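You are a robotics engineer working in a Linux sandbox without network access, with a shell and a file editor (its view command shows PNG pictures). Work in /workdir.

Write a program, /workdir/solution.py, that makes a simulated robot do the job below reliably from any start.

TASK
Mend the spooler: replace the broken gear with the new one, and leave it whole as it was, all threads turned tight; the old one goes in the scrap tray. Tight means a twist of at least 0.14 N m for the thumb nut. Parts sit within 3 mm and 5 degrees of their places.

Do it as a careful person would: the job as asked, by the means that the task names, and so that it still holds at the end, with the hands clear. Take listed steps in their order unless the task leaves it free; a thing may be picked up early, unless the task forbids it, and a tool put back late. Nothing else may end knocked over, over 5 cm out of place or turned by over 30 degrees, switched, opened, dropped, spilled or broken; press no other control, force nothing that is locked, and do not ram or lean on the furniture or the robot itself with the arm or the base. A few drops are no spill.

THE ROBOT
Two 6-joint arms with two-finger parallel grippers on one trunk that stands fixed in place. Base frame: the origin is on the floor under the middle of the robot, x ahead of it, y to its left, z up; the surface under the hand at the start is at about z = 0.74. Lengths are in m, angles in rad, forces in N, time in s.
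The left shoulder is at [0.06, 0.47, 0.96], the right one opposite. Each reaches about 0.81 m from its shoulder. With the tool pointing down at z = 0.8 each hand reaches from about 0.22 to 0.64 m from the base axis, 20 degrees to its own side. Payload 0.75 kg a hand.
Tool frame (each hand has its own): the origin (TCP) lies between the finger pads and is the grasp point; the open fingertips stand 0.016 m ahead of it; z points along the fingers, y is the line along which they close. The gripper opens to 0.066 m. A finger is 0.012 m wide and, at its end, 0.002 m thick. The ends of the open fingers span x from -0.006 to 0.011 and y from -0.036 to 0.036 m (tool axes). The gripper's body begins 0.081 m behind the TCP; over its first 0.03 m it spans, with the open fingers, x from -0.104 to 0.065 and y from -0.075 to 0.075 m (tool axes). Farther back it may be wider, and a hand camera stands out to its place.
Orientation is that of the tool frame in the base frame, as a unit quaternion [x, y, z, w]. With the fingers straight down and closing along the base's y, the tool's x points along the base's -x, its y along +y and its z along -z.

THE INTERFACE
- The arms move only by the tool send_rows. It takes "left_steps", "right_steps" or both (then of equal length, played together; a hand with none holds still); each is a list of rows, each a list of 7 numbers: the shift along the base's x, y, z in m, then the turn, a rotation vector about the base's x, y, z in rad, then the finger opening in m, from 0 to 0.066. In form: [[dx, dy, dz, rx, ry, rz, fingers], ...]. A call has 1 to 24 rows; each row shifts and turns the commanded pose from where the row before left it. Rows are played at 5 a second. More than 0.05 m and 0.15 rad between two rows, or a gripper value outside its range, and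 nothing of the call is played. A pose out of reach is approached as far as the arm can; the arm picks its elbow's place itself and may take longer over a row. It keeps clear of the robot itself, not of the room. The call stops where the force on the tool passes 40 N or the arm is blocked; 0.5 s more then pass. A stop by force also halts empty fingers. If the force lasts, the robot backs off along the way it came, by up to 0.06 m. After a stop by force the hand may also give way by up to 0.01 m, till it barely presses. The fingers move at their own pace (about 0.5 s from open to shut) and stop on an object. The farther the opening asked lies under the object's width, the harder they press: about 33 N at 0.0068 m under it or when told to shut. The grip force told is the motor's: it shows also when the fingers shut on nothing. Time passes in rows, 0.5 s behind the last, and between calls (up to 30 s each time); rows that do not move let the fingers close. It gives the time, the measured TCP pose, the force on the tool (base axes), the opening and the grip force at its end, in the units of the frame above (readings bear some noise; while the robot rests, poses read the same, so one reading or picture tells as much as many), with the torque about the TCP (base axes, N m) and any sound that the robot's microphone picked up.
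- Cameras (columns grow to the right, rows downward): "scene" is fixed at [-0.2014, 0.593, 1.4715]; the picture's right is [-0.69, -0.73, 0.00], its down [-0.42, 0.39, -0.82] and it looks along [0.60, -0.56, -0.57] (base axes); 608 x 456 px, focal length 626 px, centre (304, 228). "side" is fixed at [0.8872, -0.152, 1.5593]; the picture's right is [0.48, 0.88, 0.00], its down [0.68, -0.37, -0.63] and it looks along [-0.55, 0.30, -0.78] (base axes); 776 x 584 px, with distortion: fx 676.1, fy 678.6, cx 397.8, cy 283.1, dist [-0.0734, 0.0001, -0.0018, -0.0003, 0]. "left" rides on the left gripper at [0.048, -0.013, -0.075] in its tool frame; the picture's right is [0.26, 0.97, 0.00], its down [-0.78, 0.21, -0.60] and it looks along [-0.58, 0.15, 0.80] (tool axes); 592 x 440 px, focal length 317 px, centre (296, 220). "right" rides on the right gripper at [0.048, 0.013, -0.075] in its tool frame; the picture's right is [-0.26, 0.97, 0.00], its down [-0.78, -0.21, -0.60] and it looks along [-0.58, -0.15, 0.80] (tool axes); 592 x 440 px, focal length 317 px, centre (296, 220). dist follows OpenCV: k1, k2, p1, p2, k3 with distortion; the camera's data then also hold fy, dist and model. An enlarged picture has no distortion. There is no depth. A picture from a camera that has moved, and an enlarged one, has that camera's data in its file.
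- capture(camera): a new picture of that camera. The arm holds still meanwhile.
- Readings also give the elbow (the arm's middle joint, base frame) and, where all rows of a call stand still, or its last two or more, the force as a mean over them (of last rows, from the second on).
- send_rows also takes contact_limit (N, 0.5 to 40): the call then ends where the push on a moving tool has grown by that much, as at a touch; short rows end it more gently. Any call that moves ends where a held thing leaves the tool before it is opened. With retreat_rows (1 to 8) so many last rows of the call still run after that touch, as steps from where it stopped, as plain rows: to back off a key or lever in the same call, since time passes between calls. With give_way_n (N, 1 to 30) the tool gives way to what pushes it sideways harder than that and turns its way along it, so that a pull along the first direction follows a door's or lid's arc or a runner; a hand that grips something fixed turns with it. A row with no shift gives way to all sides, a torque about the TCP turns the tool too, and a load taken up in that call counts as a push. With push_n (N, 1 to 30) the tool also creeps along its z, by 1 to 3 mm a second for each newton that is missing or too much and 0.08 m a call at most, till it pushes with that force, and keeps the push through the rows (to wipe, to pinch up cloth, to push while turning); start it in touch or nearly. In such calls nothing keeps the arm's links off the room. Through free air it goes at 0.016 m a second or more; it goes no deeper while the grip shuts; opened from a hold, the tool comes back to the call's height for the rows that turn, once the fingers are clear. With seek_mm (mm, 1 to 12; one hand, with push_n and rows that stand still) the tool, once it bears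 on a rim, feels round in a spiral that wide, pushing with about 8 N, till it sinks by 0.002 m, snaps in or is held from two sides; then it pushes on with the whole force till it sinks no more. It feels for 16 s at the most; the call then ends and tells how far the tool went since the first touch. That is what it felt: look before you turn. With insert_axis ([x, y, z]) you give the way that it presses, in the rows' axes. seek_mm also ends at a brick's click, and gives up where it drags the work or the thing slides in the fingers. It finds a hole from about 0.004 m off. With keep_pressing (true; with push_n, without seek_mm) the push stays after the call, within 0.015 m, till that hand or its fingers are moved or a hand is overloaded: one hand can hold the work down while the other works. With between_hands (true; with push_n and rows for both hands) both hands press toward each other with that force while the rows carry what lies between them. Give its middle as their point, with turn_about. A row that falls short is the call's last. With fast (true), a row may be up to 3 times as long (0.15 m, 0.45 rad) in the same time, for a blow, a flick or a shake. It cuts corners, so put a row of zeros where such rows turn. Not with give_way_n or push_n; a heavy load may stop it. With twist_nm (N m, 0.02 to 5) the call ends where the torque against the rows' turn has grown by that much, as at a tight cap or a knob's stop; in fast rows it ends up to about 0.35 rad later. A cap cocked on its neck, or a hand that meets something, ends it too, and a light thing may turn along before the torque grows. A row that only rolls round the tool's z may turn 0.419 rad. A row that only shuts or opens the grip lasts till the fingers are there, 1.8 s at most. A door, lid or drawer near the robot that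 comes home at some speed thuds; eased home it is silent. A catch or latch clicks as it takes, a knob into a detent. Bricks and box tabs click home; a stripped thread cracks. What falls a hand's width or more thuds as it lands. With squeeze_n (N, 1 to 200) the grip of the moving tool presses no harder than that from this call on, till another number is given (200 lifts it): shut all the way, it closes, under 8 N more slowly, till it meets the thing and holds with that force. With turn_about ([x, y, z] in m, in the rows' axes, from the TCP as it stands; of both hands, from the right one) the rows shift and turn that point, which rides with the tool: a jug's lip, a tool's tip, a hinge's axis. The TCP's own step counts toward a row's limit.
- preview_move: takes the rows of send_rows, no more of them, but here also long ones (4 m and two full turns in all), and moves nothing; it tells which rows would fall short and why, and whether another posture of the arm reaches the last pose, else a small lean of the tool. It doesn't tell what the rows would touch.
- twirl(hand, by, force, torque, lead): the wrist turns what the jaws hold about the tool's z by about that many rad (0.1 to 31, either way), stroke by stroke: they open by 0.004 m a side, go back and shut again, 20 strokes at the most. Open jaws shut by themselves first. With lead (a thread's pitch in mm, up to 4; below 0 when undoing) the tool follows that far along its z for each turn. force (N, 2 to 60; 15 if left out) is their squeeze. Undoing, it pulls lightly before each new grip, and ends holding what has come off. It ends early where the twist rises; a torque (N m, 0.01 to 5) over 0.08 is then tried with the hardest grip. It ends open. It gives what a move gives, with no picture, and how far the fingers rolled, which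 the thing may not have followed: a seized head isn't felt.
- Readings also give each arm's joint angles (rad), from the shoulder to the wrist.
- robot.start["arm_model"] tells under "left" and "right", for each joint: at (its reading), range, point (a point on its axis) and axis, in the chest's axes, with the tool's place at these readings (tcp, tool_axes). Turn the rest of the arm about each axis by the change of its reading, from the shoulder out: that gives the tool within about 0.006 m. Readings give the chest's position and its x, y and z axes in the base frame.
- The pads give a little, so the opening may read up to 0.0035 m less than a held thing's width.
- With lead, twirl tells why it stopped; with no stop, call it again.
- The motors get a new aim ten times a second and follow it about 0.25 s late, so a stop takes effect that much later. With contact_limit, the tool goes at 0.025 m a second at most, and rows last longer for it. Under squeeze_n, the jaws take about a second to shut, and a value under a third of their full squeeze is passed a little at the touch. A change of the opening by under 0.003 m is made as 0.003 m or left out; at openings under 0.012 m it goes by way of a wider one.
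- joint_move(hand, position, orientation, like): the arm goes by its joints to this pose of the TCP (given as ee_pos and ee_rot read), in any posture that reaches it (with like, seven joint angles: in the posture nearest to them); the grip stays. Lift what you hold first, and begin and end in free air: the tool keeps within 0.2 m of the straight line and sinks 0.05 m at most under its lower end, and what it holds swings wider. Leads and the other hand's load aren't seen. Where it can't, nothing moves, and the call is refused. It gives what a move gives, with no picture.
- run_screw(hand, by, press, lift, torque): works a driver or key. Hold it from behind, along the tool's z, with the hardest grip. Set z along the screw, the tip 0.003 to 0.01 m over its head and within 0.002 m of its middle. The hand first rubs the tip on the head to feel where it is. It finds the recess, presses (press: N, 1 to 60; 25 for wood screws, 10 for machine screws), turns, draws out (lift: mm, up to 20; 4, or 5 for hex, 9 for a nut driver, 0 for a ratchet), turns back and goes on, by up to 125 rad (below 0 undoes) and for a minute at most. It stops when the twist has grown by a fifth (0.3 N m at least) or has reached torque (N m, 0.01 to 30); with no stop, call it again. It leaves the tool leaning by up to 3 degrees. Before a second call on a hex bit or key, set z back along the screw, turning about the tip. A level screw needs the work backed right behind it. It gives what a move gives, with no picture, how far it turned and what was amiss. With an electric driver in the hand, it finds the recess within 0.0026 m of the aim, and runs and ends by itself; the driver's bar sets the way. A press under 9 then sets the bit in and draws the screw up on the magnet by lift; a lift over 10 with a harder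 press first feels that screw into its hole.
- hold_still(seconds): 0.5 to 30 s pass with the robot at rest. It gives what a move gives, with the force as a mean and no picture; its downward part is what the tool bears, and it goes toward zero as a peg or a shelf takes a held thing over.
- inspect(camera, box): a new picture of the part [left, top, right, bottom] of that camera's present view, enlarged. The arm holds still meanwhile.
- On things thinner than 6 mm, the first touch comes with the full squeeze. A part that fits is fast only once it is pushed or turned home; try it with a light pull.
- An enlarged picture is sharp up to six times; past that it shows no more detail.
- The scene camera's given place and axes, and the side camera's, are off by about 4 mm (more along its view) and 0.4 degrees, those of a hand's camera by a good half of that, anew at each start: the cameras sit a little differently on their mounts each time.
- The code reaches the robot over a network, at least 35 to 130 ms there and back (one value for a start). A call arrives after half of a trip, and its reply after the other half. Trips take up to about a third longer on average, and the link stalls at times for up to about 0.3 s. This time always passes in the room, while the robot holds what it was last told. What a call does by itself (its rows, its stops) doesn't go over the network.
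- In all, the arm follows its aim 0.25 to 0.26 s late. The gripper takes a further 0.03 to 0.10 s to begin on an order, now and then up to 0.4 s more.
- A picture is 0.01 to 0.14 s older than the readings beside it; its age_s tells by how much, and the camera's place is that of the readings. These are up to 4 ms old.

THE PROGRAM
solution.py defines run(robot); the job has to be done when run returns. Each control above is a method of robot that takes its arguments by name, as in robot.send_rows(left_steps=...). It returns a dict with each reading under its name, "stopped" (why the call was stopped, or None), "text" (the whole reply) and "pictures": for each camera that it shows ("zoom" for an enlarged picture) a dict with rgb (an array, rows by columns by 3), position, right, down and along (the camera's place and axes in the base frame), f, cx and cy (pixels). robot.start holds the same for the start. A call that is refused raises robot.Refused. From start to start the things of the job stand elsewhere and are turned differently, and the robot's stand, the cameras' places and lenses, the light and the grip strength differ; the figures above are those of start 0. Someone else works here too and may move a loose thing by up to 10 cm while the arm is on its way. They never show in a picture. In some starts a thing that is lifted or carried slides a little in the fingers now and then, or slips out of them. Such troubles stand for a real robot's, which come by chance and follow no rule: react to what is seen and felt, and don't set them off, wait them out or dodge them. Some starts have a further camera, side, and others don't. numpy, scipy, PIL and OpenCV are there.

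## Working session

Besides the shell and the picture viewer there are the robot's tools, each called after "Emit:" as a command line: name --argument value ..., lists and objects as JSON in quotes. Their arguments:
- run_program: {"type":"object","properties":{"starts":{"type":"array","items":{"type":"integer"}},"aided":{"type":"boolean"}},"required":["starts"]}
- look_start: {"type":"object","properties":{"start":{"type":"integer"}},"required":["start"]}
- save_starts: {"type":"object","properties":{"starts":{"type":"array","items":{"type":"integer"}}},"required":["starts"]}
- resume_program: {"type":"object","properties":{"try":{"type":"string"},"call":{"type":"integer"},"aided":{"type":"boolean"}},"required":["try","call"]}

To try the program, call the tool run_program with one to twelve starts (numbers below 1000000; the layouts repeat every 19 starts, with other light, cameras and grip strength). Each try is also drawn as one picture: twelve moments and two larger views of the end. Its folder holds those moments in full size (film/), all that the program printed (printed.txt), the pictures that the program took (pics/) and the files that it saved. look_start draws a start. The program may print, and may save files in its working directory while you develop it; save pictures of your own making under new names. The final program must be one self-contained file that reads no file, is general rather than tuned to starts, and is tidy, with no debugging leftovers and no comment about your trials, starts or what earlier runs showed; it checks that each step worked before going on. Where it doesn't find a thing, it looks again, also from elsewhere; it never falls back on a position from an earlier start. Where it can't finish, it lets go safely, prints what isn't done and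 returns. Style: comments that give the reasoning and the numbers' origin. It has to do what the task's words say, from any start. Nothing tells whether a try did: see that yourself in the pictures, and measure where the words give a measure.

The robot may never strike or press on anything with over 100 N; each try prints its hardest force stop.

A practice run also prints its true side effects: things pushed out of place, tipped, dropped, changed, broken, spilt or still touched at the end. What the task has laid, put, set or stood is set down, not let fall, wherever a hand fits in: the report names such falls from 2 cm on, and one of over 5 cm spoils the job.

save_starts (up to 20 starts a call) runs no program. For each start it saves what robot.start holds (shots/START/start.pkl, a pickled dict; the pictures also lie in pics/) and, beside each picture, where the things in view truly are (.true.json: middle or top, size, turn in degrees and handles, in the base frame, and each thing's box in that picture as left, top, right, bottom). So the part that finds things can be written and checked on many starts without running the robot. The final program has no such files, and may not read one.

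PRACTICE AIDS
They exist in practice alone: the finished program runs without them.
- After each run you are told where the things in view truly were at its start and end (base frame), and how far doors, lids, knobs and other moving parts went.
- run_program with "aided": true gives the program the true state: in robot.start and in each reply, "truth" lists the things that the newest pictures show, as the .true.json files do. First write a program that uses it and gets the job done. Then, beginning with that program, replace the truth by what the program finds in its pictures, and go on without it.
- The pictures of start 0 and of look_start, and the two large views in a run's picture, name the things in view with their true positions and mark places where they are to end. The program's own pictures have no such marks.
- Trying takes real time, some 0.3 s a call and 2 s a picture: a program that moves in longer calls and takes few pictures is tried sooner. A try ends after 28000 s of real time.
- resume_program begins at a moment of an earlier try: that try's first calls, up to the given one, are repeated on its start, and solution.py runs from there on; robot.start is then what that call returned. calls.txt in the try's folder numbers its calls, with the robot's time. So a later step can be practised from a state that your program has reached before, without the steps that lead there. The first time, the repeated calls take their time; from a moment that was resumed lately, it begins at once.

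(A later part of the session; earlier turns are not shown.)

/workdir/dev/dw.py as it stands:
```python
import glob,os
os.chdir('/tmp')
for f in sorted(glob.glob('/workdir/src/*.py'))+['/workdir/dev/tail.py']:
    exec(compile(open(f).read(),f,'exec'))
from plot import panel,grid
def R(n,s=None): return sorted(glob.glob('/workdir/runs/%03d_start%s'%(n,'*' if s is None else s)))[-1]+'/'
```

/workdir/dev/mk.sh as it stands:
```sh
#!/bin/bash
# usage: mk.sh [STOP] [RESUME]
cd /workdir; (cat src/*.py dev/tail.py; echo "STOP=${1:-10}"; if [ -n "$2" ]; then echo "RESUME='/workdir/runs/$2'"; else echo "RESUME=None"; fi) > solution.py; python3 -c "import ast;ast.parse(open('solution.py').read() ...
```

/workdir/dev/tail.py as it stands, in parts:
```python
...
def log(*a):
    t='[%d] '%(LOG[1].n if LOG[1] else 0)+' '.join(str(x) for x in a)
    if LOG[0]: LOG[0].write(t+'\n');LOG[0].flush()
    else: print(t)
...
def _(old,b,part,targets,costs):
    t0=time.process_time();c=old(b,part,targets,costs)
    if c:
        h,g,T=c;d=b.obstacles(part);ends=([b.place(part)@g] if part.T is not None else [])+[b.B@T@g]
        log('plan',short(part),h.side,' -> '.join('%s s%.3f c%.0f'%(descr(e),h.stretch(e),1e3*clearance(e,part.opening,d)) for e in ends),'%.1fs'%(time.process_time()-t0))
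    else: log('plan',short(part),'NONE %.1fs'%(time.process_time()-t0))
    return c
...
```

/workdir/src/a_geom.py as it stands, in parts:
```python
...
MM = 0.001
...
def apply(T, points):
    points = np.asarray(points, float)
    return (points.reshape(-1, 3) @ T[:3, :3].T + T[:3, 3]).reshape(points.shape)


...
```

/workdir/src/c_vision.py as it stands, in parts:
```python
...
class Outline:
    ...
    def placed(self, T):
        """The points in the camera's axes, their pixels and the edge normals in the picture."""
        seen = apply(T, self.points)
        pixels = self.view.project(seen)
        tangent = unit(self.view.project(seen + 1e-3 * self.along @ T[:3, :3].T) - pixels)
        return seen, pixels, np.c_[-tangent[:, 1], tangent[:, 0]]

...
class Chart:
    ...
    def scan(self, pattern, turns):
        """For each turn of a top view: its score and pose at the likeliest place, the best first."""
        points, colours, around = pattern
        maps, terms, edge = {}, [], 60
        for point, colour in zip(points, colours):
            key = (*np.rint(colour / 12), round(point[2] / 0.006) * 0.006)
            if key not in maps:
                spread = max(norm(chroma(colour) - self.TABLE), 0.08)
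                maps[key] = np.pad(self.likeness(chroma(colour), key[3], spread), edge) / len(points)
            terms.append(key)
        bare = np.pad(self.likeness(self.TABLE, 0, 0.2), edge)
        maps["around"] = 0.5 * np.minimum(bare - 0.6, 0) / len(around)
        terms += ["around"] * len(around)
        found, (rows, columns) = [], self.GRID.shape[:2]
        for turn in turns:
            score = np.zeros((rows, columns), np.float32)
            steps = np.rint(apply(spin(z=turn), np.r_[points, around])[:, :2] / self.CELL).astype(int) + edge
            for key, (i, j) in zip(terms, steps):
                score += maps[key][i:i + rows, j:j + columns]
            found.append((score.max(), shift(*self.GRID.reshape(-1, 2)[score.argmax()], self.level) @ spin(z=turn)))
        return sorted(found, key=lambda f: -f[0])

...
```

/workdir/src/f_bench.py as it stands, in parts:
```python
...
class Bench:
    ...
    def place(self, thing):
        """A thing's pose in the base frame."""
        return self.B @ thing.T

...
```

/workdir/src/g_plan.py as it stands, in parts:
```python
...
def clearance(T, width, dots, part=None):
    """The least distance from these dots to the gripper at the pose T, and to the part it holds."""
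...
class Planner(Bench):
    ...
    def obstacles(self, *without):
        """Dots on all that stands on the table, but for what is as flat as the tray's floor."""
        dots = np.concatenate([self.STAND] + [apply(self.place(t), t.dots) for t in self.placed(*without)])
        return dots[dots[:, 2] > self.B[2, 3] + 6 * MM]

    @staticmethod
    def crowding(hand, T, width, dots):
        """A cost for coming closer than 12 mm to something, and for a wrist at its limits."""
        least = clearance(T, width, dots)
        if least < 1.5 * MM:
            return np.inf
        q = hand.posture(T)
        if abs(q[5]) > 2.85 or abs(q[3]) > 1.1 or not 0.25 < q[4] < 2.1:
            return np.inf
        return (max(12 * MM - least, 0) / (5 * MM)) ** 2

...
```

```bash
cd /workdir && python3 - <<'E'
s=open('src/g_plan.py').read()
s=s.replace('''        """Dots on all that stands on the table, but for what is as flat as the tray's floor."""
        dots = np.concatenate([self.STAND] + [apply(self.place(t), t.dots) for t in self.placed(*without)])
        return dots[dots[:, 2] > self.B[2, 3] + 6 * MM]
''','''        return np.concatenate([self.STAND] + [apply(self.place(t), t.dots) for t in self.placed(*without)])
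''')
s=s.replace('''        """A cost for coming closer than 12 mm to something, and for a wrist at its limits."""
        least = clearance(T, width, dots)
''','''        """A cost for coming within 12 mm of something that stands higher than the fingertips,
        and for a wrist at its limits."""
        least = clearance(T, width, dots[dots[:, 2] > apply(T, (3 * MM, 0, 16.5 * MM))[2] - 0.5 * MM])
''')
open('src/g_plan.py','w').write(s)
s=open('dev/tail.py').read()
s=s.replace("1e3*clearance(e,part.opening,d))","1e3*clearance(e,part.opening,d[d[:,2]>apply(e,[.003,0,.0165])[2]-.0005]))")
open('dev/tail.py','w').write(s)
E
dev/py /tmp/p1.py 0 1 2 3 4 5 6 7 8 9 10 11 12 13 14 15 16 17 18 > /tmp/plans.txt; grep -E "NONE|FAIL" /tmp/plans.txt; grep -E -A11 "^--- (13|18|12)$" /tmp/plans.txt | sed 's/^\[0\] plan //'; dev/mk.sh 10
```

```text
[0] plan old NONE 0.0s
[0] plan old NONE 0.0s
--- 12
cone right [ 373 -122  866] hd 30 lean 0 s0.479 c86 -> [ 375 -382  828] hd 30 lean 0 s0.334 c74 0.1s
crank right [370 -27 801] hd 80 lean 12 s0.505 c16 -> [ 286 -250  765] hd 125 lean 7 s0.309 c23 0.0s
nut right [370 -86 795] hd 60 lean 0 s0.495 c12 -> [ 372 -256  759] hd 60 lean 0 s0.378 c22 0.0s
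cover right [370 -69 787] hd 90 lean 0 s0.508 c22 -> [260 -63 757] hd 90 lean 0 s0.453 c10 0.1s
old left [370 -85 776] hd -90 lean 18 s0.583 c14 -> [388 226 764] hd 16 lean 18 s0.375 c5 0.2s
new right [ 225 -326  758] hd 15 lean 12 s0.258 c10 -> [371 -91 774] hd -83 lean 12 s0.462 c14 0.1s
cover right [260 -63 757] hd 90 lean 0 s0.453 c10 -> [370 -69 787] hd 90 lean 0 s0.508 c22 0.0s
nut right [ 372 -256  759] hd 30 lean 0 s0.378 c24 -> [370 -86 795] hd 60 lean 0 s0.495 c12 0.0s
crank right [ 286 -250  765] hd 125 lean 7 s0.309 c23 -> [370 -27 801] hd 80 lean 12 s0.505 c16 0.0s
cone right [ 375 -382  828] hd 30 lean 0 s0.334 c74 -> [ 373 -122  866] hd 30 lean 0 s0.479 c86 0.0s
--- 13
cone left [471  25 867] hd -45 lean 12 s0.573 c1000 -> [565 383 829] hd -45 lean 12 s0.483 c1000 0.2s
crank left [469 118 800] hd -100 lean 6 s0.552 c16 -> [323  52 766] hd -100 lean 13 s0.456 c52 0.0s
nut left [470  64 795] hd -60 lean 0 s0.578 c14 -> [372 176 759] hd -60 lean 0 s0.429 c17 0.0s
cover left [470  77 788] hd -90 lean 6 s0.555 c22 -> [276 221 758] hd -90 lean 6 s0.315 c19 0.0s
old left [470  62 775] hd -90 lean 6 s0.564 c16 -> [376 325 763] hd 25 lean 6 s0.334 c8 0.2s
new left [550  24 760] hd -15 lean 24 s0.592 c5 -> [470  66 776] hd -97 lean 24 s0.530 c9 0.1s
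cover left [276 221 758] hd -90 lean 6 s0.315 c19 -> [470  77 788] hd -90 lean 6 s0.555 c22 0.0s
nut left [372 176 759] hd -45 lean 0 s0.429 c22 -> [470  64 795] hd -60 lean 0 s0.578 c14 0.0s
crank left [323  52 766] hd -100 lean 13 s0.456 c52 -> [469 118 800] hd -100 lean 6 s0.552 c16 0.0s
cone left [565 383 829] hd -45 lean 12 s0.483 c1000 -> [471  25 867] hd -45 lean 12 s0.573 c1000 0.0s
--- 14
--
--- 18
cone left [471  25 867] hd -45 lean 12 s0.573 c1000 -> [309 255 829] hd -45 lean 12 s0.295 c75 0.2s
crank left [469 118 800] hd -100 lean 6 s0.552 c16 -> [323  52 766] hd -100 lean 13 s0.456 c52 0.0s
nut left [470  64 795] hd -60 lean 0 s0.578 c14 -> [372 176 759] hd -60 lean 0 s0.429 c17 0.0s
cover left [470  77 788] hd -90 lean 6 s0.555 c22 -> [388 317 758] hd -90 lean 6 s0.354 c16 0.0s
old left [470  62 775] hd -90 lean 6 s0.564 c16 -> [507 277 763] hd -20 lean 6 s0.466 c8 0.2s
new right [ 523 -133  760] hd 75 lean 30 s0.500 c55 -> [469  61 776] hd 75 lean 30 s0.579 c10 0.2s
cover left [388 317 758] hd -90 lean 6 s0.354 c16 -> [470  77 788] hd -90 lean 6 s0.555 c22 0.0s
nut left [372 176 759] hd -45 lean 0 s0.429 c22 -> [470  64 795] hd -60 lean 0 s0.578 c14 0.0s
crank left [323  52 766] hd -100 lean 13 s0.456 c52 -> [469 118 800] hd -100 lean 6 s0.552 c16 0.0s
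cone left [309 255 829] hd -45 lean 12 s0.295 c75 -> [471  25 867] hd -45 lean 12 s0.573 c1000 0.0s
```

Emit:
run_program --starts '[8,4]' --aided true

```text
start 8: the program ran to its end; ended at 99 s after 64 calls; force stops 0; side effects: none; picture: runs/035_start8/film.png
truly, at the start (base frame, m): crank gear middle [0.37, 0.122, 0.773], turned -90.0 degrees; spindle gear middle [0.37, 0.026, 0.773], turned -90.0 degrees; new gear middle [0.225, 0.051, 0.746], turned -61.0 degrees; gear cover middle [0.37, 0.082, 0.773], turned -90.0 degrees; thumb nut middle [0.37, 0.064, 0.782], turned -90.0 degrees; spooler crank middle [0.37, 0.145, 0.805], turned -90.0 degrees; winding cone middle [0.37, 0.026, 0.826], turned -90.0 degrees; broken gear middle [0.37, 0.064, 0.762], turned -82.0 degrees; scrap tray top [0.244, 0.302, 0.744], turned -66.0 degrees; leaflet middle [0.589, 0.182, 0.873], turned -92.0 degrees; scrap tray middle [0.244, 0.302, 0.755], turned -66.0 degrees
truly, at the end (base frame, m): crank gear middle [0.37, 0.122, 0.773], turned -90.0 degrees; spindle gear middle [0.37, 0.026, 0.773], turned -90.0 degrees; new gear middle [0.225, 0.051, 0.746], turned -61.0 degrees; gear cover middle [0.37, 0.082, 0.773], turned -90.0 degrees; thumb nut middle [0.37, 0.064, 0.782], turned -90.0 degrees; spooler crank middle [0.37, 0.145, 0.805], turned -90.0 degrees; winding cone middle [0.37, 0.026, 0.826], turned -90.0 degrees; broken gear middle [0.37, 0.064, 0.762], turned -82.0 degrees; scrap tray top [0.244, 0.302, 0.744], turned -66.0 degrees; scrap tray middle [0.244, 0.302, 0.755], turned -66.0 degrees; leaflet middle [0.589, 0.182, 0.873], turned -92.0 degrees
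FAILED ValueError('operands could not be broadcast together with shapes (175,280) (175,0) (175,280) ')
calls 64 sim 99 real 75 cpu 7

start 4: the program ran to its end; ended at 101 s after 62 calls; force stops 0; side effects: none; picture: runs/035_start4/film.png
truly, at the start (base frame, m): crank gear middle [0.42, 0.022, 0.773], turned -90.0 degrees; spindle gear middle [0.42, -0.074, 0.773], turned -90.0 degrees; new gear middle [0.415, -0.209, 0.746], turned -175.0 degrees; gear cover middle [0.42, -0.018, 0.773], turned -90.0 degrees; thumb nut middle [0.42, -0.036, 0.782], turned -90.0 degrees; spooler crank middle [0.42, 0.045, 0.805], turned -90.0 degrees; winding cone middle [0.42, -0.074, 0.826], turned -90.0 degrees; broken gear middle [0.42, -0.036, 0.762], turned -82.0 degrees; scrap tray top [0.462, 0.225, 0.744], turned -114.0 degrees; scrap tray middle [0.462, 0.225, 0.755], turned -114.0 degrees; leaflet middle [0.652, -0.013, 0.873], turned -89.0 degrees
truly, at the end (base frame, m): crank gear middle [0.42, 0.022, 0.773], turned -90.0 degrees; spindle gear middle [0.42, -0.074, 0.773], turned -90.0 degrees; new gear middle [0.415, -0.209, 0.746], turned -175.0 degrees; gear cover middle [0.42, -0.018, 0.773], turned -90.0 degrees; thumb nut middle [0.42, -0.036, 0.782], turned -90.0 degrees; spooler crank middle [0.42, 0.045, 0.805], turned -90.0 degrees; winding cone middle [0.42, -0.074, 0.826], turned -90.0 degrees; broken gear middle [0.42, -0.036, 0.762], turned -82.0 degrees; scrap tray top [0.462, 0.225, 0.744], turned -114.0 degrees; scrap tray middle [0.462, 0.225, 0.755], turned -114.0 degrees
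FAILED ValueError('operands could not be broadcast together with shapes (175,280) (175,0) (175,280) ')
calls 62 sim 100 real 78 cpu 6
```

```bash
cd /workdir && cut -c1-200 runs/035_start8/log.txt | grep -v travel | head -50
```

```text
[17] find -0.05 [400. -92.] 180
[19] find 0.41 [364.  64.] -6
[24] look l plate OK 0.7s dP [-3.5  1.4  0.5  0.7  4.6 -8.9] plate 0.56/303 old 0.25/35 cover 0.48/92 nut 0.54/50 crank 0.64/218 cone 0.50/150 W1 0.57/297 W2 0.18/8
[27] look l plate OK 0.4s dP [-0.5  0.3  0.3  0.  -0.2 -0. ] plate 0.62/480 old 0.25/33 cover 0.40/87 nut 0.58/52 crank 0.72/190 cone 0.50/166 W1 0.58/277 W2 0.30/9
[29] look l plate OK 0.4s dP [-0.7 -0.3 -1.  -0.2 -0.   0.1] plate 0.61/252 old 0.24/34 cover 0.57/96 nut 0.59/56 crank 0.86/86 cone 0.47/133 W1 0.65/229
[34] look r plate OK 0.6s dP [ 6.6 -3.6 -3.4  1.  -0.4  5.7] plate 0.54/289 old 0.37/33 cover 0.39/89 nut 0.73/54 crank 0.72/151 cone 0.59/224 W1 0.62/282
[36] look r plate OK 0.4s dP [ 1.1  0.2 -0.3  0.1  0.2  0.1] plate 0.50/209 old 0.23/8 cover 0.25/56 crank 0.59/101 cone 0.53/196 W1 0.56/125
[39] look r plate OK 0.4s dP [-0.6  0.1 -0.2 -0.   0.   0.1] plate 0.60/469 old 0.26/34 cover 0.41/97 nut 0.64/55 crank 0.73/121 cone 0.49/160 W1 0.55/263 W2 0.23/13
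[39] B [369.2  63.3 739.5] -0.2704008822941632 [0.37, 0.064, 0.782] y-90.0 t0 zero [array([ 1.4,  0.3, -0.1, -3.4, -0.2, -1. ]), array([ 1.4,  0.1,  0. , -3.6, -0.4, -2.6])]
[39] === STEP 0 the cone taken off t 67.8
[42] look r plate OK 0.1s dP [-0.   1.7  1.3 -0.1 -0.   0.1] plate 0.48/104 cover 0.40/37 nut 0.80/39 cone 0.53/114 W1 0.69/108
[45] look r plate OK 0.1s dP [-0.8 -0.5  0.2  0.1 -0.1 -0.1] plate 0.50/264 old 0.35/20 cover 0.44/60 crank 0.70/81 W1 0.59/135
[47] look r plate OK 0.0s dP [-0.   0.5  0.3 -0.  -0.   0. ] plate 0.49/79
[50] look r plate NOT SEEN 0.0s dP [0. 0. 0. 0. 0. 0.] 
[55] look l plate OK 0.1s dP [-0.1  0.8  0.8 -0.1 -0.  -0.1] plate 0.65/158 old 0.30/33 cover 0.47/74 nut 0.50/38 crank 0.69/131 cone 0.60/148 W1 0.57/200
[58] look l plate OK 0.2s dP [ 1.7 -0.1  0.5  0.   0.2  0. ] plate 0.47/203 old 0.16/15 cover 0.51/57 nut 0.39/27 crank 0.67/110 cone 0.61/84 W1 0.57/159
[61] look l plate OK 0.4s dP [ 1.6  0.8  2.  -0.1  0.3  0. ] plate 0.34/119 old 0.25/33 cover 0.39/56 nut 0.64/57 crank 0.68/62 cone 0.54/43 W1 0.51/141 W2 0.15/7
[64] look l plate OK 0.0s dP [ 0.3  0.2  0.3 -0.   0.1  0. ] plate 0.75/56
[64] Traceback (most recent call last):
  File "solution.py", line 1862, in run
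    steps[k][1](steps[k][2])
    ~~~~~~~~~~~^^^^^^^^^^^^^
  File "solution.py", line 1568, in park
    self.bring(part, lambda: self.parking(part, self.B[:3, 3]), self.lay)
    ~~~~~~~~~~^^^^^^^^^^^^^^^^^^^^^^^^^^^^^^^^^^^^^^^^^^^^^^^^^^^^^^^^^^^
  File "solution.py", line 1469, in bring
    self.find_lost()
    ~~~~~~~~~~~~~~^^
  File "solution.py", line 1446, in find_lost
    self.find_leaflet(shots)
    ~~~~~~~~~~~~~~~~~^^^^^^^
  File "solution.py", line 1782, in <lambda>
    old=getattr(cls,name);setattr(cls,name,lambda s,*a,**k:f(old,s,*a,**k))
                                                           ~^^^^^^^^^^^^^^
  File "solution.py", line 1834, in _
    old(b,shots);log('leaflet',b.leaflet.T is not None and (apply(b.place(b.leaflet),[.0965,0,0])*1e3,yaw_of(b.place(b.leaflet))/DEG-90),tru(b,b.leaflet))
    ~~~^^^^^^^^^
  File "solution.py", line 1427, in find_leaflet
    score, T = self.chart(shots).scan((points, colours, np.array(beside + before)),
               ~~~~~~~~~~~~~~~~~~~~~~^^^^^^^^^^^^^^^^^^^^^^^^^^^^^^^^^^^^^^^^^^^^^^
                                      yaw_of(self.B) + np.arange(-40, 41, 2) * DEG)[0]
                                      ^^^^^^^^^^^^^^^^^^^^^^^^^^^^^^^^^^^^^^^^^^^^^
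  File "solution.py", line 550, in scan
    score += maps[key][i:i + rows, j:j + columns]
ValueError: operands could not be broadcast together with shapes (175,280) (175,0) (175,280) 

[64] !! PRINT FAILED ValueError('operands could not be broadcast together with shapes (175,280) (175,0) (175,280) ')
[64] !! PRINT calls 64 sim 99 real 75 cpu 7
```

```bash
cd /workdir && sed -i 's/        maps, terms, edge = {}, \[\], 60/        maps, terms, edge = {}, [], int(norm(around).max() \/ self.CELL) + 2/' src/c_vision.py && dev/mk.sh 10 && cat > dev/lg.sh <<'E'
#!/bin/bash
# usage: lg.sh RUN START [from to] : log without travel lines
f=/workdir/runs/$(printf %03d $1)_start$2/log.txt
awk -v a=${3:-0} -v b=${4:-99999} '{n=substr($1,2)+0; if($1 !~ /^\[/ || (n>=a&&n<=b)) print}' $f | cut -c1-${W:-210}
E
chmod +x dev/lg.sh
```

```text
(no output)
```

Emit:
run_program --starts '[8,4]' --aided true

```text
start 8: the program ran to its end; ended at 1223 s after 1227 calls; force stops 0; side effects: none; picture: runs/036_start8/film.png
truly, at the start (base frame, m): crank gear middle [0.37, 0.122, 0.773], turned -90.0 degrees; spindle gear middle [0.37, 0.026, 0.773], turned -90.0 degrees; new gear middle [0.225, 0.051, 0.746], turned -61.0 degrees; gear cover middle [0.37, 0.082, 0.773], turned -90.0 degrees; thumb nut middle [0.37, 0.064, 0.782], turned -90.0 degrees; spooler crank middle [0.37, 0.145, 0.805], turned -90.0 degrees; winding cone middle [0.37, 0.026, 0.826], turned -90.0 degrees; broken gear middle [0.37, 0.064, 0.762], turned -82.0 degrees; scrap tray top [0.244, 0.302, 0.744], turned -66.0 degrees; leaflet middle [0.589, 0.182, 0.873], turned -92.0 degrees; scrap tray middle [0.244, 0.302, 0.755], turned -66.0 degrees
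truly, at the end (base frame, m): crank gear middle [0.37, 0.122, 0.773], turned -91.0 degrees; spindle gear middle [0.37, 0.026, 0.773], turned -94.0 degrees; new gear middle [0.37, 0.064, 0.762], turned 33.0 degrees; gear cover middle [0.37, 0.082, 0.773], turned -90.0 degrees; thumb nut middle [0.37, 0.064, 0.782], turned -92.0 degrees; spooler crank middle [0.37, 0.145, 0.805], turned -90.0 degrees; winding cone middle [0.37, 0.026, 0.827], turned -89.0 degrees; broken gear middle [0.246, 0.3, 0.75], turned 33.0 degrees; scrap tray top [0.244, 0.302, 0.744], turned -66.0 degrees; scrap tray middle [0.244, 0.302, 0.755], turned -66.0 degrees
trying again: the cover does not go on
trying again: the cover does not go on
trying again: the crank is not where it was
DONE
calls 1227 sim 1222 real 1038 cpu 53

start 4: the program ran to its end; ended at 723 s after 495 calls; force stops 0; side effects: none; picture: runs/036_start4/film.png
truly, at the start (base frame, m): crank gear middle [0.42, 0.022, 0.773], turned -90.0 degrees; spindle gear middle [0.42, -0.074, 0.773], turned -90.0 degrees; new gear middle [0.415, -0.209, 0.746], turned -175.0 degrees; gear cover middle [0.42, -0.018, 0.773], turned -90.0 degrees; thumb nut middle [0.42, -0.036, 0.782], turned -90.0 degrees; spooler crank middle [0.42, 0.045, 0.805], turned -90.0 degrees; winding cone middle [0.42, -0.074, 0.826], turned -90.0 degrees; broken gear middle [0.42, -0.036, 0.762], turned -82.0 degrees; scrap tray top [0.462, 0.225, 0.744], turned -114.0 degrees; scrap tray middle [0.462, 0.225, 0.755], turned -114.0 degrees; leaflet middle [0.652, -0.013, 0.873], turned -89.0 degrees
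truly, at the end (base frame, m): crank gear middle [0.42, 0.022, 0.773], turned -89.0 degrees; spindle gear middle [0.42, -0.074, 0.773], turned -90.0 degrees; new gear middle [0.415, -0.209, 0.746], turned -175.0 degrees; gear cover middle [0.33, -0.275, 0.743], turned -45.0 degrees; thumb nut middle [0.324, -0.177, 0.746], turned 154.0 degrees; spooler crank middle [0.294, -0.082, 0.762], turned -87.0 degrees; winding cone middle [0.534, -0.334, 0.788], turned -91.0 degrees; broken gear middle [0.42, -0.036, 0.762], turned -82.0 degrees; scrap tray top [0.462, 0.225, 0.744], turned -114.0 degrees; leaflet middle [0.652, -0.013, 0.873], turned -89.0 degrees; scrap tray middle [0.462, 0.225, 0.755], turned -114.0 degrees
trying again: the cover is not where it was
trying again: the cover is not where it was
trying again: the cover is not where it was
trying again: the cover is not where it was
trying again: the cover is not where it was
trying again: the cover is not where it was
trying again: the cover is not where it was
trying again: the cover is not where it was
trying again: the cover is not where it was
trying again: the cover is not where it was
FAILED Unfinished('the cover could not be put in its place')
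calls 495 sim 723 real 556 cpu 45
```

```bash
cd /workdir && W=190 dev/lg.sh 36 8 64 300 | grep -v "settle\|travel" | sed 's/ W[12] [0-9.\/]*//g'
```

```text
[66] look l plate OK 0.0s dP [ 0.3  0.3  0.4 -0.   0.1  0. ] plate 0.66/50
[66] leaflet (array([596.5, 183.8, 739.4]), np.float64(-90.13374048839383)) [0.589, 0.182, 0.873] y-92.0 t0
[66] find 1.14 [248. 300.] 23
[69] look l tray OK 0.7s dP [-0.3  0.8  0.  -0.1 -0.1 -0.1] plate 0.51/147 tray 0.44/288 old 0.29/27 cover 0.31/45 nut 0.59/32 crank 0.60/101 cone 0.30/59 | d [-2.9  1.
[69] find 1.52 [224.  48.] 5
[72] look l new OK 0.8s dP [-1.5  0.4  0.9 -0.2 -0.2 -0. ] plate 0.58/270 new 0.61/306 old 0.19/8 cover 0.53/88 crank 0.85/90 cone 0.45/23 | d [ 0.2  1.8  0.  -0.2 -0.  -1. ]
[72] plan cone left [371  24 865] hd -45 lean 6 s0.534 c136 -> [406 399 827] hd -45 lean 6 s0.342 c91 0.2s
[75] look l cone OK 0.1s dP [-0.3 -0.6 -0.1  0.2 -0.1 -0. ] plate 0.56/157 old 0.14/9 cover 0.35/35 nut 0.50/47 cone 0.57/216 | d [-0.   0.1  0.1 -0.1  0.  -0. ]
[77] look l cone OK 0.1s dP [-0.5 -0.4 -0.2  0.1 -0.1 -0. ] plate 0.60/192 old 0.14/10 cover 0.37/44 nut 0.54/59 cone 0.54/263 | d [-0.1 -0.   0.1 -0.1 -0.1  0. ]
[82] advance left -2.4 xy [ 0.9 -0.2] z/F 19.3/1 16.2/0 12.3/1 7.4/1 2.3/0 -2.4/1
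[87] grip w 28.8 {'squeeze_n': 200}
[88] !! heard: pop
[89] look l cone OK 0.1s dP [ 0.  -0.1  0.   0.1 -0.  -0. ] plate 0.60/139 old 0.14/10 cover 0.41/35 nut 0.50/50 cone 0.49/269 | d [-0.  -0.  -0.1  0.2 -0.3 -0.1] inhand [5.1 0.3
[89] plan cone left [407 397 828] hd -45 lean 6 s0.343 c91 0.0s
[93] look l cone OK 0.1s dP [0. 0. 0. 0. 0. 0.] cone 0.43/234 | d [ 0.1  0.4  0.3 -0.1  0.2 -0.1] inhand [4.9 0.3 9.6]
[100] advance left 3.4 xy [-1.2  0.6] z/F 12.6/0 10.6/0 7.6/0 3.6/1 3.8/13 3.4/19
[104] look l cone OK 0.1s dP [-0.1 -0.3  0.3 -0.  -0.  -0. ] cone 0.49/204 | d [-0.6  1.1 -0.1 -0.2 -0.  -0.3]
[104] === STEP 1 the crank taken off t 148.0
[104] plan crank left [370 116 798] hd -90 lean 12 s0.503 c16 -> [434 258 764] hd -45 lean 6 s0.408 c32 0.1s
[107] look l crank OK 0.2s dP [-1.1 -0.1 -0.3  0.  -0.2 -0. ] plate 0.60/299 new 0.71/109 old 0.19/35 cover 0.49/202 nut 0.68/88 crank 0.80/177 | d [-0.  -0.  -0.  -0
[110] look l crank OK 0.2s dP [-0.5 -0.2  0.3 -0.  -0.   0. ] plate 0.53/253 old 0.26/45 cover 0.48/235 nut 0.53/87 crank 0.67/260 | d [-0.1  0.  -0.  -0.1  0.1 -0.1]
[114] advance left 0.4 xy [ 2.  -1.7] z/F 16.0/-1 14.1/-0 11.7/1 5.7/1 0.4/1
[120] grip w 21.0 {'squeeze_n': 200}
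[121] !! heard: pop
[122] look l crank OK 0.2s dP [ 0.  -0.  -0.2 -0.  -0.  -0. ] plate 0.50/121 old 0.21/22 cover 0.41/156 nut 0.52/83 crank 0.62/251 | d [-0.1 -0.3 -0.6  0.3 -2.   0.6] 
[122] plan crank left [434 259 763] hd -45 lean 4 s0.416 c30 0.0s
[126] look l crank OK 0.2s dP [ 0.  -0.9  0.7  0.   0.1  0.1] plate 0.30/99 crank 0.70/284 | d [ 0.4  0.1  0.3 -0.5  1.6 -0.5] inhand [ 1.6 -0.  10.8]
[136] advance left 3.2 xy [-2.6  2. ] z/F 13.5/0 11.0/0 8.2/0 5.8/-0 5.1/5 5.0/10 3.7/12 3.5/13 3.2/15
[140] look l crank OK 0.4s dP [ 0.1 -0.2  0.   0.1  0.1  0.1] plate 0.26/78 crank 0.77/198 | d [-0.8 -2.7  0.2  0.3  0.2 -3.5]
[140] === STEP 2 the thumb nut taken off t 183.1
[140] plan nut left [369  63 793] hd -60 lean 0 s0.512 c14 -> [276 192 757] hd -60 lean 0 s0.352 c19 0.0s
[143] look l nut OK 0.2s dP [-0.2  0.6  0.2 -0.  -0.1  0.1] plate 0.45/261 new 0.57/146 old 0.24/62 cover 0.44/205 nut 0.60/84 | d [ 0.2 -0.  -0.1  0.   0.2  0. ]
[149] look l nut OK 0.4s dP [0.  0.2 0.5 0.  0.  0.1] plate 0.61/439 new 0.60/166 old 0.18/66 cover 0.37/194 nut 0.59/313 | d [-0.1  0.  -0.1 -0.   0.3  0. ]
[156] advance left 0.3 xy [-0.6  0.7] z/F 19.5/-2 16.8/-0 14.0/0 11.2/1 8.6/0 4.7/0 0.7/1 0.3/0
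[158] grip w 19.3 {'squeeze_n': 200}
[159]   roll -5.20 twist 0.04 lag -0.007 w 19.3 drift [-0.5 -0.   0.5] F [-0.4  1.1 -1.3]
[162] advance left 3.9 xy [-0.  0.] z/F -4.0/-1 -3.9/-4 -3.9/-8
[166]   roll 5.19 twist 0.01 lag -0.005 w 36.3 drift [-2.1  1.5 -1.6] F [-1.9  1.8  0.4]
[170] look l nut OK 0.3s dP [0.  0.3 0.2 0.  0.1 0. ] plate 0.63/462 new 0.61/185 old 0.18/53 cover 0.34/146 nut 0.43/259 | d [-0.1  0.  -0.2  0.1  0.2  0.1]
[176] grip w 20.8 {'squeeze_n': 200}
[177]   roll -5.20 twist 0.01 lag -0.008 w 20.8 drift [2.2 1.4 0.6] F [ 0.4 -0.7  2.1]
[180] advance left 3.9 xy [ 0.1 -0.1] z/F -4.0/2 -4.0/-5 -3.9/-10
[184]   roll 5.20 twist 0.00 lag 0.006 w 35.7 drift [-0.7  2.8 -1.5] F [-0.2 -0.2  0.6]
[188] look l nut OK 0.3s dP [-0.4  0.  -0.1  0.  -0.   0. ] plate 0.64/456 new 0.64/187 old 0.18/52 cover 0.34/147 nut 0.42/252 | d [-0.2  0.1 -0.3  0.   0.1 -0. ]
[190] grip w 20.6 {'squeeze_n': 200}
[191]   roll -5.20 twist 0.02 lag -0.009 w 20.6 drift [-0.8 -0.7  0.9] F [ 0.4  1.1 -0.2]
[194] advance left 3.8 xy [ 0.1 -0.1] z/F -4.0/-0 -3.9/-10 -3.8/-11
[198]   roll 5.21 twist 0.04 lag 0.001 w 35.5 drift [-1.2  0.1  0.9] F [-0.2  0.3 -1.5]
[203] look l nut OK 0.3s dP [ 0.4 -0.2  0.1  0.   0.  -0. ] plate 0.63/431 new 0.61/175 old 0.18/53 cover 0.36/145 nut 0.44/258 | d [-0.1  0.   0.1  0.2  0.2 -0.1]
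[205] grip w 20.2 {'squeeze_n': 200}
[206]   roll -5.20 twist -0.00 lag -0.010 w 19.3 drift [-0.3 -1.2  0.6] F [ 0.9 -2.8 -0.1]
[209] advance left 3.9 xy [-0.  0.] z/F -4.0/-0 -4.0/-4 -3.9/-10
[213]   roll 5.22 twist 0.00 lag -0.000 w 36.3 drift [-1.2  1.2 -0.7] F [-1.5  1.9  0.3]
[215] look l nut OK 0.3s dP [ 0.2  0.1 -0.   0.  -0.   0. ] plate 0.63/445 new 0.61/171 old 0.18/55 cover 0.35/150 nut 0.48/280 | d [-0.1  0.   0.   0.1  0.2  0. ]
[217] grip w 20.6 {'squeeze_n': 200}
[218]   roll -5.20 twist 0.02 lag -0.007 w 20.6 drift [0.  0.1 0.5] F [-1.5 -0.3  0.8]
[221] advance left 3.8 xy [ 0.2 -0.1] z/F -4.0/1 -3.9/-6 -3.8/-13
[225]   roll 5.21 twist -0.00 lag 0.001 w 36.3 drift [-0.9  0.8 -0.8] F [ 0.3  0.8 -0.8]
[228] look l nut OK 0.3s dP [-0.2  0.3  0.1 -0.  -0.   0. ] plate 0.66/459 new 0.61/177 old 0.19/57 cover 0.35/143 nut 0.49/288 | d [-0.   0.1  0.1  0.1  0.2 -0.1]
[230] grip w 20.4 {'squeeze_n': 200}
[231]   roll -5.20 twist -0.01 lag -0.010 w 20.4 drift [0.3 0.1 0.5] F [-1.6  1.8  4.3]
[233] advance left 3.6 xy [ 0.1 -0.3] z/F -4.0/4 -3.6/-12
[237]   roll 5.21 twist -0.02 lag -0.005 w 36.1 drift [0.1 0.8 0.2] F [-0.5  0.4 -0.5]
[240] look l nut OK 0.3s dP [ 0.   0.   0.1  0.   0.  -0. ] plate 0.65/444 new 0.62/177 old 0.18/57 cover 0.37/144 nut 0.53/313 | d [ 0.   0.1 -0.1  0.1  0.3 -0. ]
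[242] grip w 19.7 {'squeeze_n': 200}
[243]   roll -5.20 twist 0.03 lag -0.018 w 19.5 drift [-0.8 -0.3  0.5] F [-0.4  1.2  0.1]
[246] advance left 3.8 xy [-0.  -0.1] z/F -4.0/0 -3.8/-12 -3.8/-7
[250]   roll 5.19 twist -0.02 lag 0.001 w 36.3 drift [-0.7 -0.4  1.7] F [-0.8  3.1  0.2]
[253] look l nut OK 0.3s dP [-0.  -0.1 -0.1  0.   0.  -0. ] plate 0.65/467 new 0.63/185 old 0.19/60 cover 0.37/147 nut 0.53/311 | d [ 0.1  0.1  0.1  0.2  0.3 -0.1]
[256] grip w 20.8 {'squeeze_n': 200}
[257]   roll -5.20 twist 0.01 lag -0.009 w 20.8 drift [0.4 0.5 1.1] F [-1.6  1.3 -0.1]
[259] advance left -0.3 xy [-0.8  0.4] z/F -4.0/-0 -3.1/-1 0.3/-3
[262] look l nut OK 0.3s dP [ 0.2  0.3  0.3 -0.   0.   0. ] plate 0.64/536 tray 0.43/103 new 0.68/283 old 0.30/99 cover 0.30/150 nut 0.52/295 | d [-0.9  0.1  0.4  0.1
[262] plan nut left [356 256 757] hd -159 lean 1 s0.364 c15 0.0s
[267] look l nut OK 0.9s dP [-0.4  0.1  0.4 -0.  -0.  -0. ] plate 0.30/71 tray 0.50/20 nut 0.37/214 | d [ 0.1  0.1  0.3 -0.1  0.5 -0.3] inhand [-0.1  0.1 10.8]
[277] advance left 3.7 xy [-1.6  0.4] z/F 12.0/-2 11.4/2 9.8/1 8.1/0 5.9/0 3.9/2 3.9/12 3.7/15
[281] look l nut OK 0.6s dP [ 0.1 -0.2  0.  -0.   0.  -0. ] plate 0.32/73 tray 0.39/66 new 0.19/12 cover 0.16/5 nut 0.65/114 | d [ 2.2 -0.  -0.  -0.2  0.1 -4.8]
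[281] === STEP 3 the cover taken off t 348.2
[281] plan cover left [369  76 787] hd -90 lean 6 s0.485 c22 -> [276 -83 757] hd -90 lean 6 s0.575 c26 0.0s
[284] look l cover OK 0.2s dP [-0.7  0.1 -0.   0.  -0.1 -0.1] plate 0.56/357 new 0.63/285 old 0.22/51 cover 0.40/155 | d [-0.3 -0.  -0.1 -0.1 -0.   0. ]
[288] look l cover OK 0.2s dP [-0.4  0.1  0.   0.  -0.  -0. ] plate 0.56/268 new 0.53/29 old 0.24/53 cover 0.41/179 | d [-0.4 -0.1 -0.1 -0.   0.   0.1]
[293] advance left -1.8 xy [0.7 1.4] z/F 17.1/-2 16.3/0 11.3/1 6.2/1 2.0/1 -1.8/1
[299] grip w 32.8 {'squeeze_n': 200}
```

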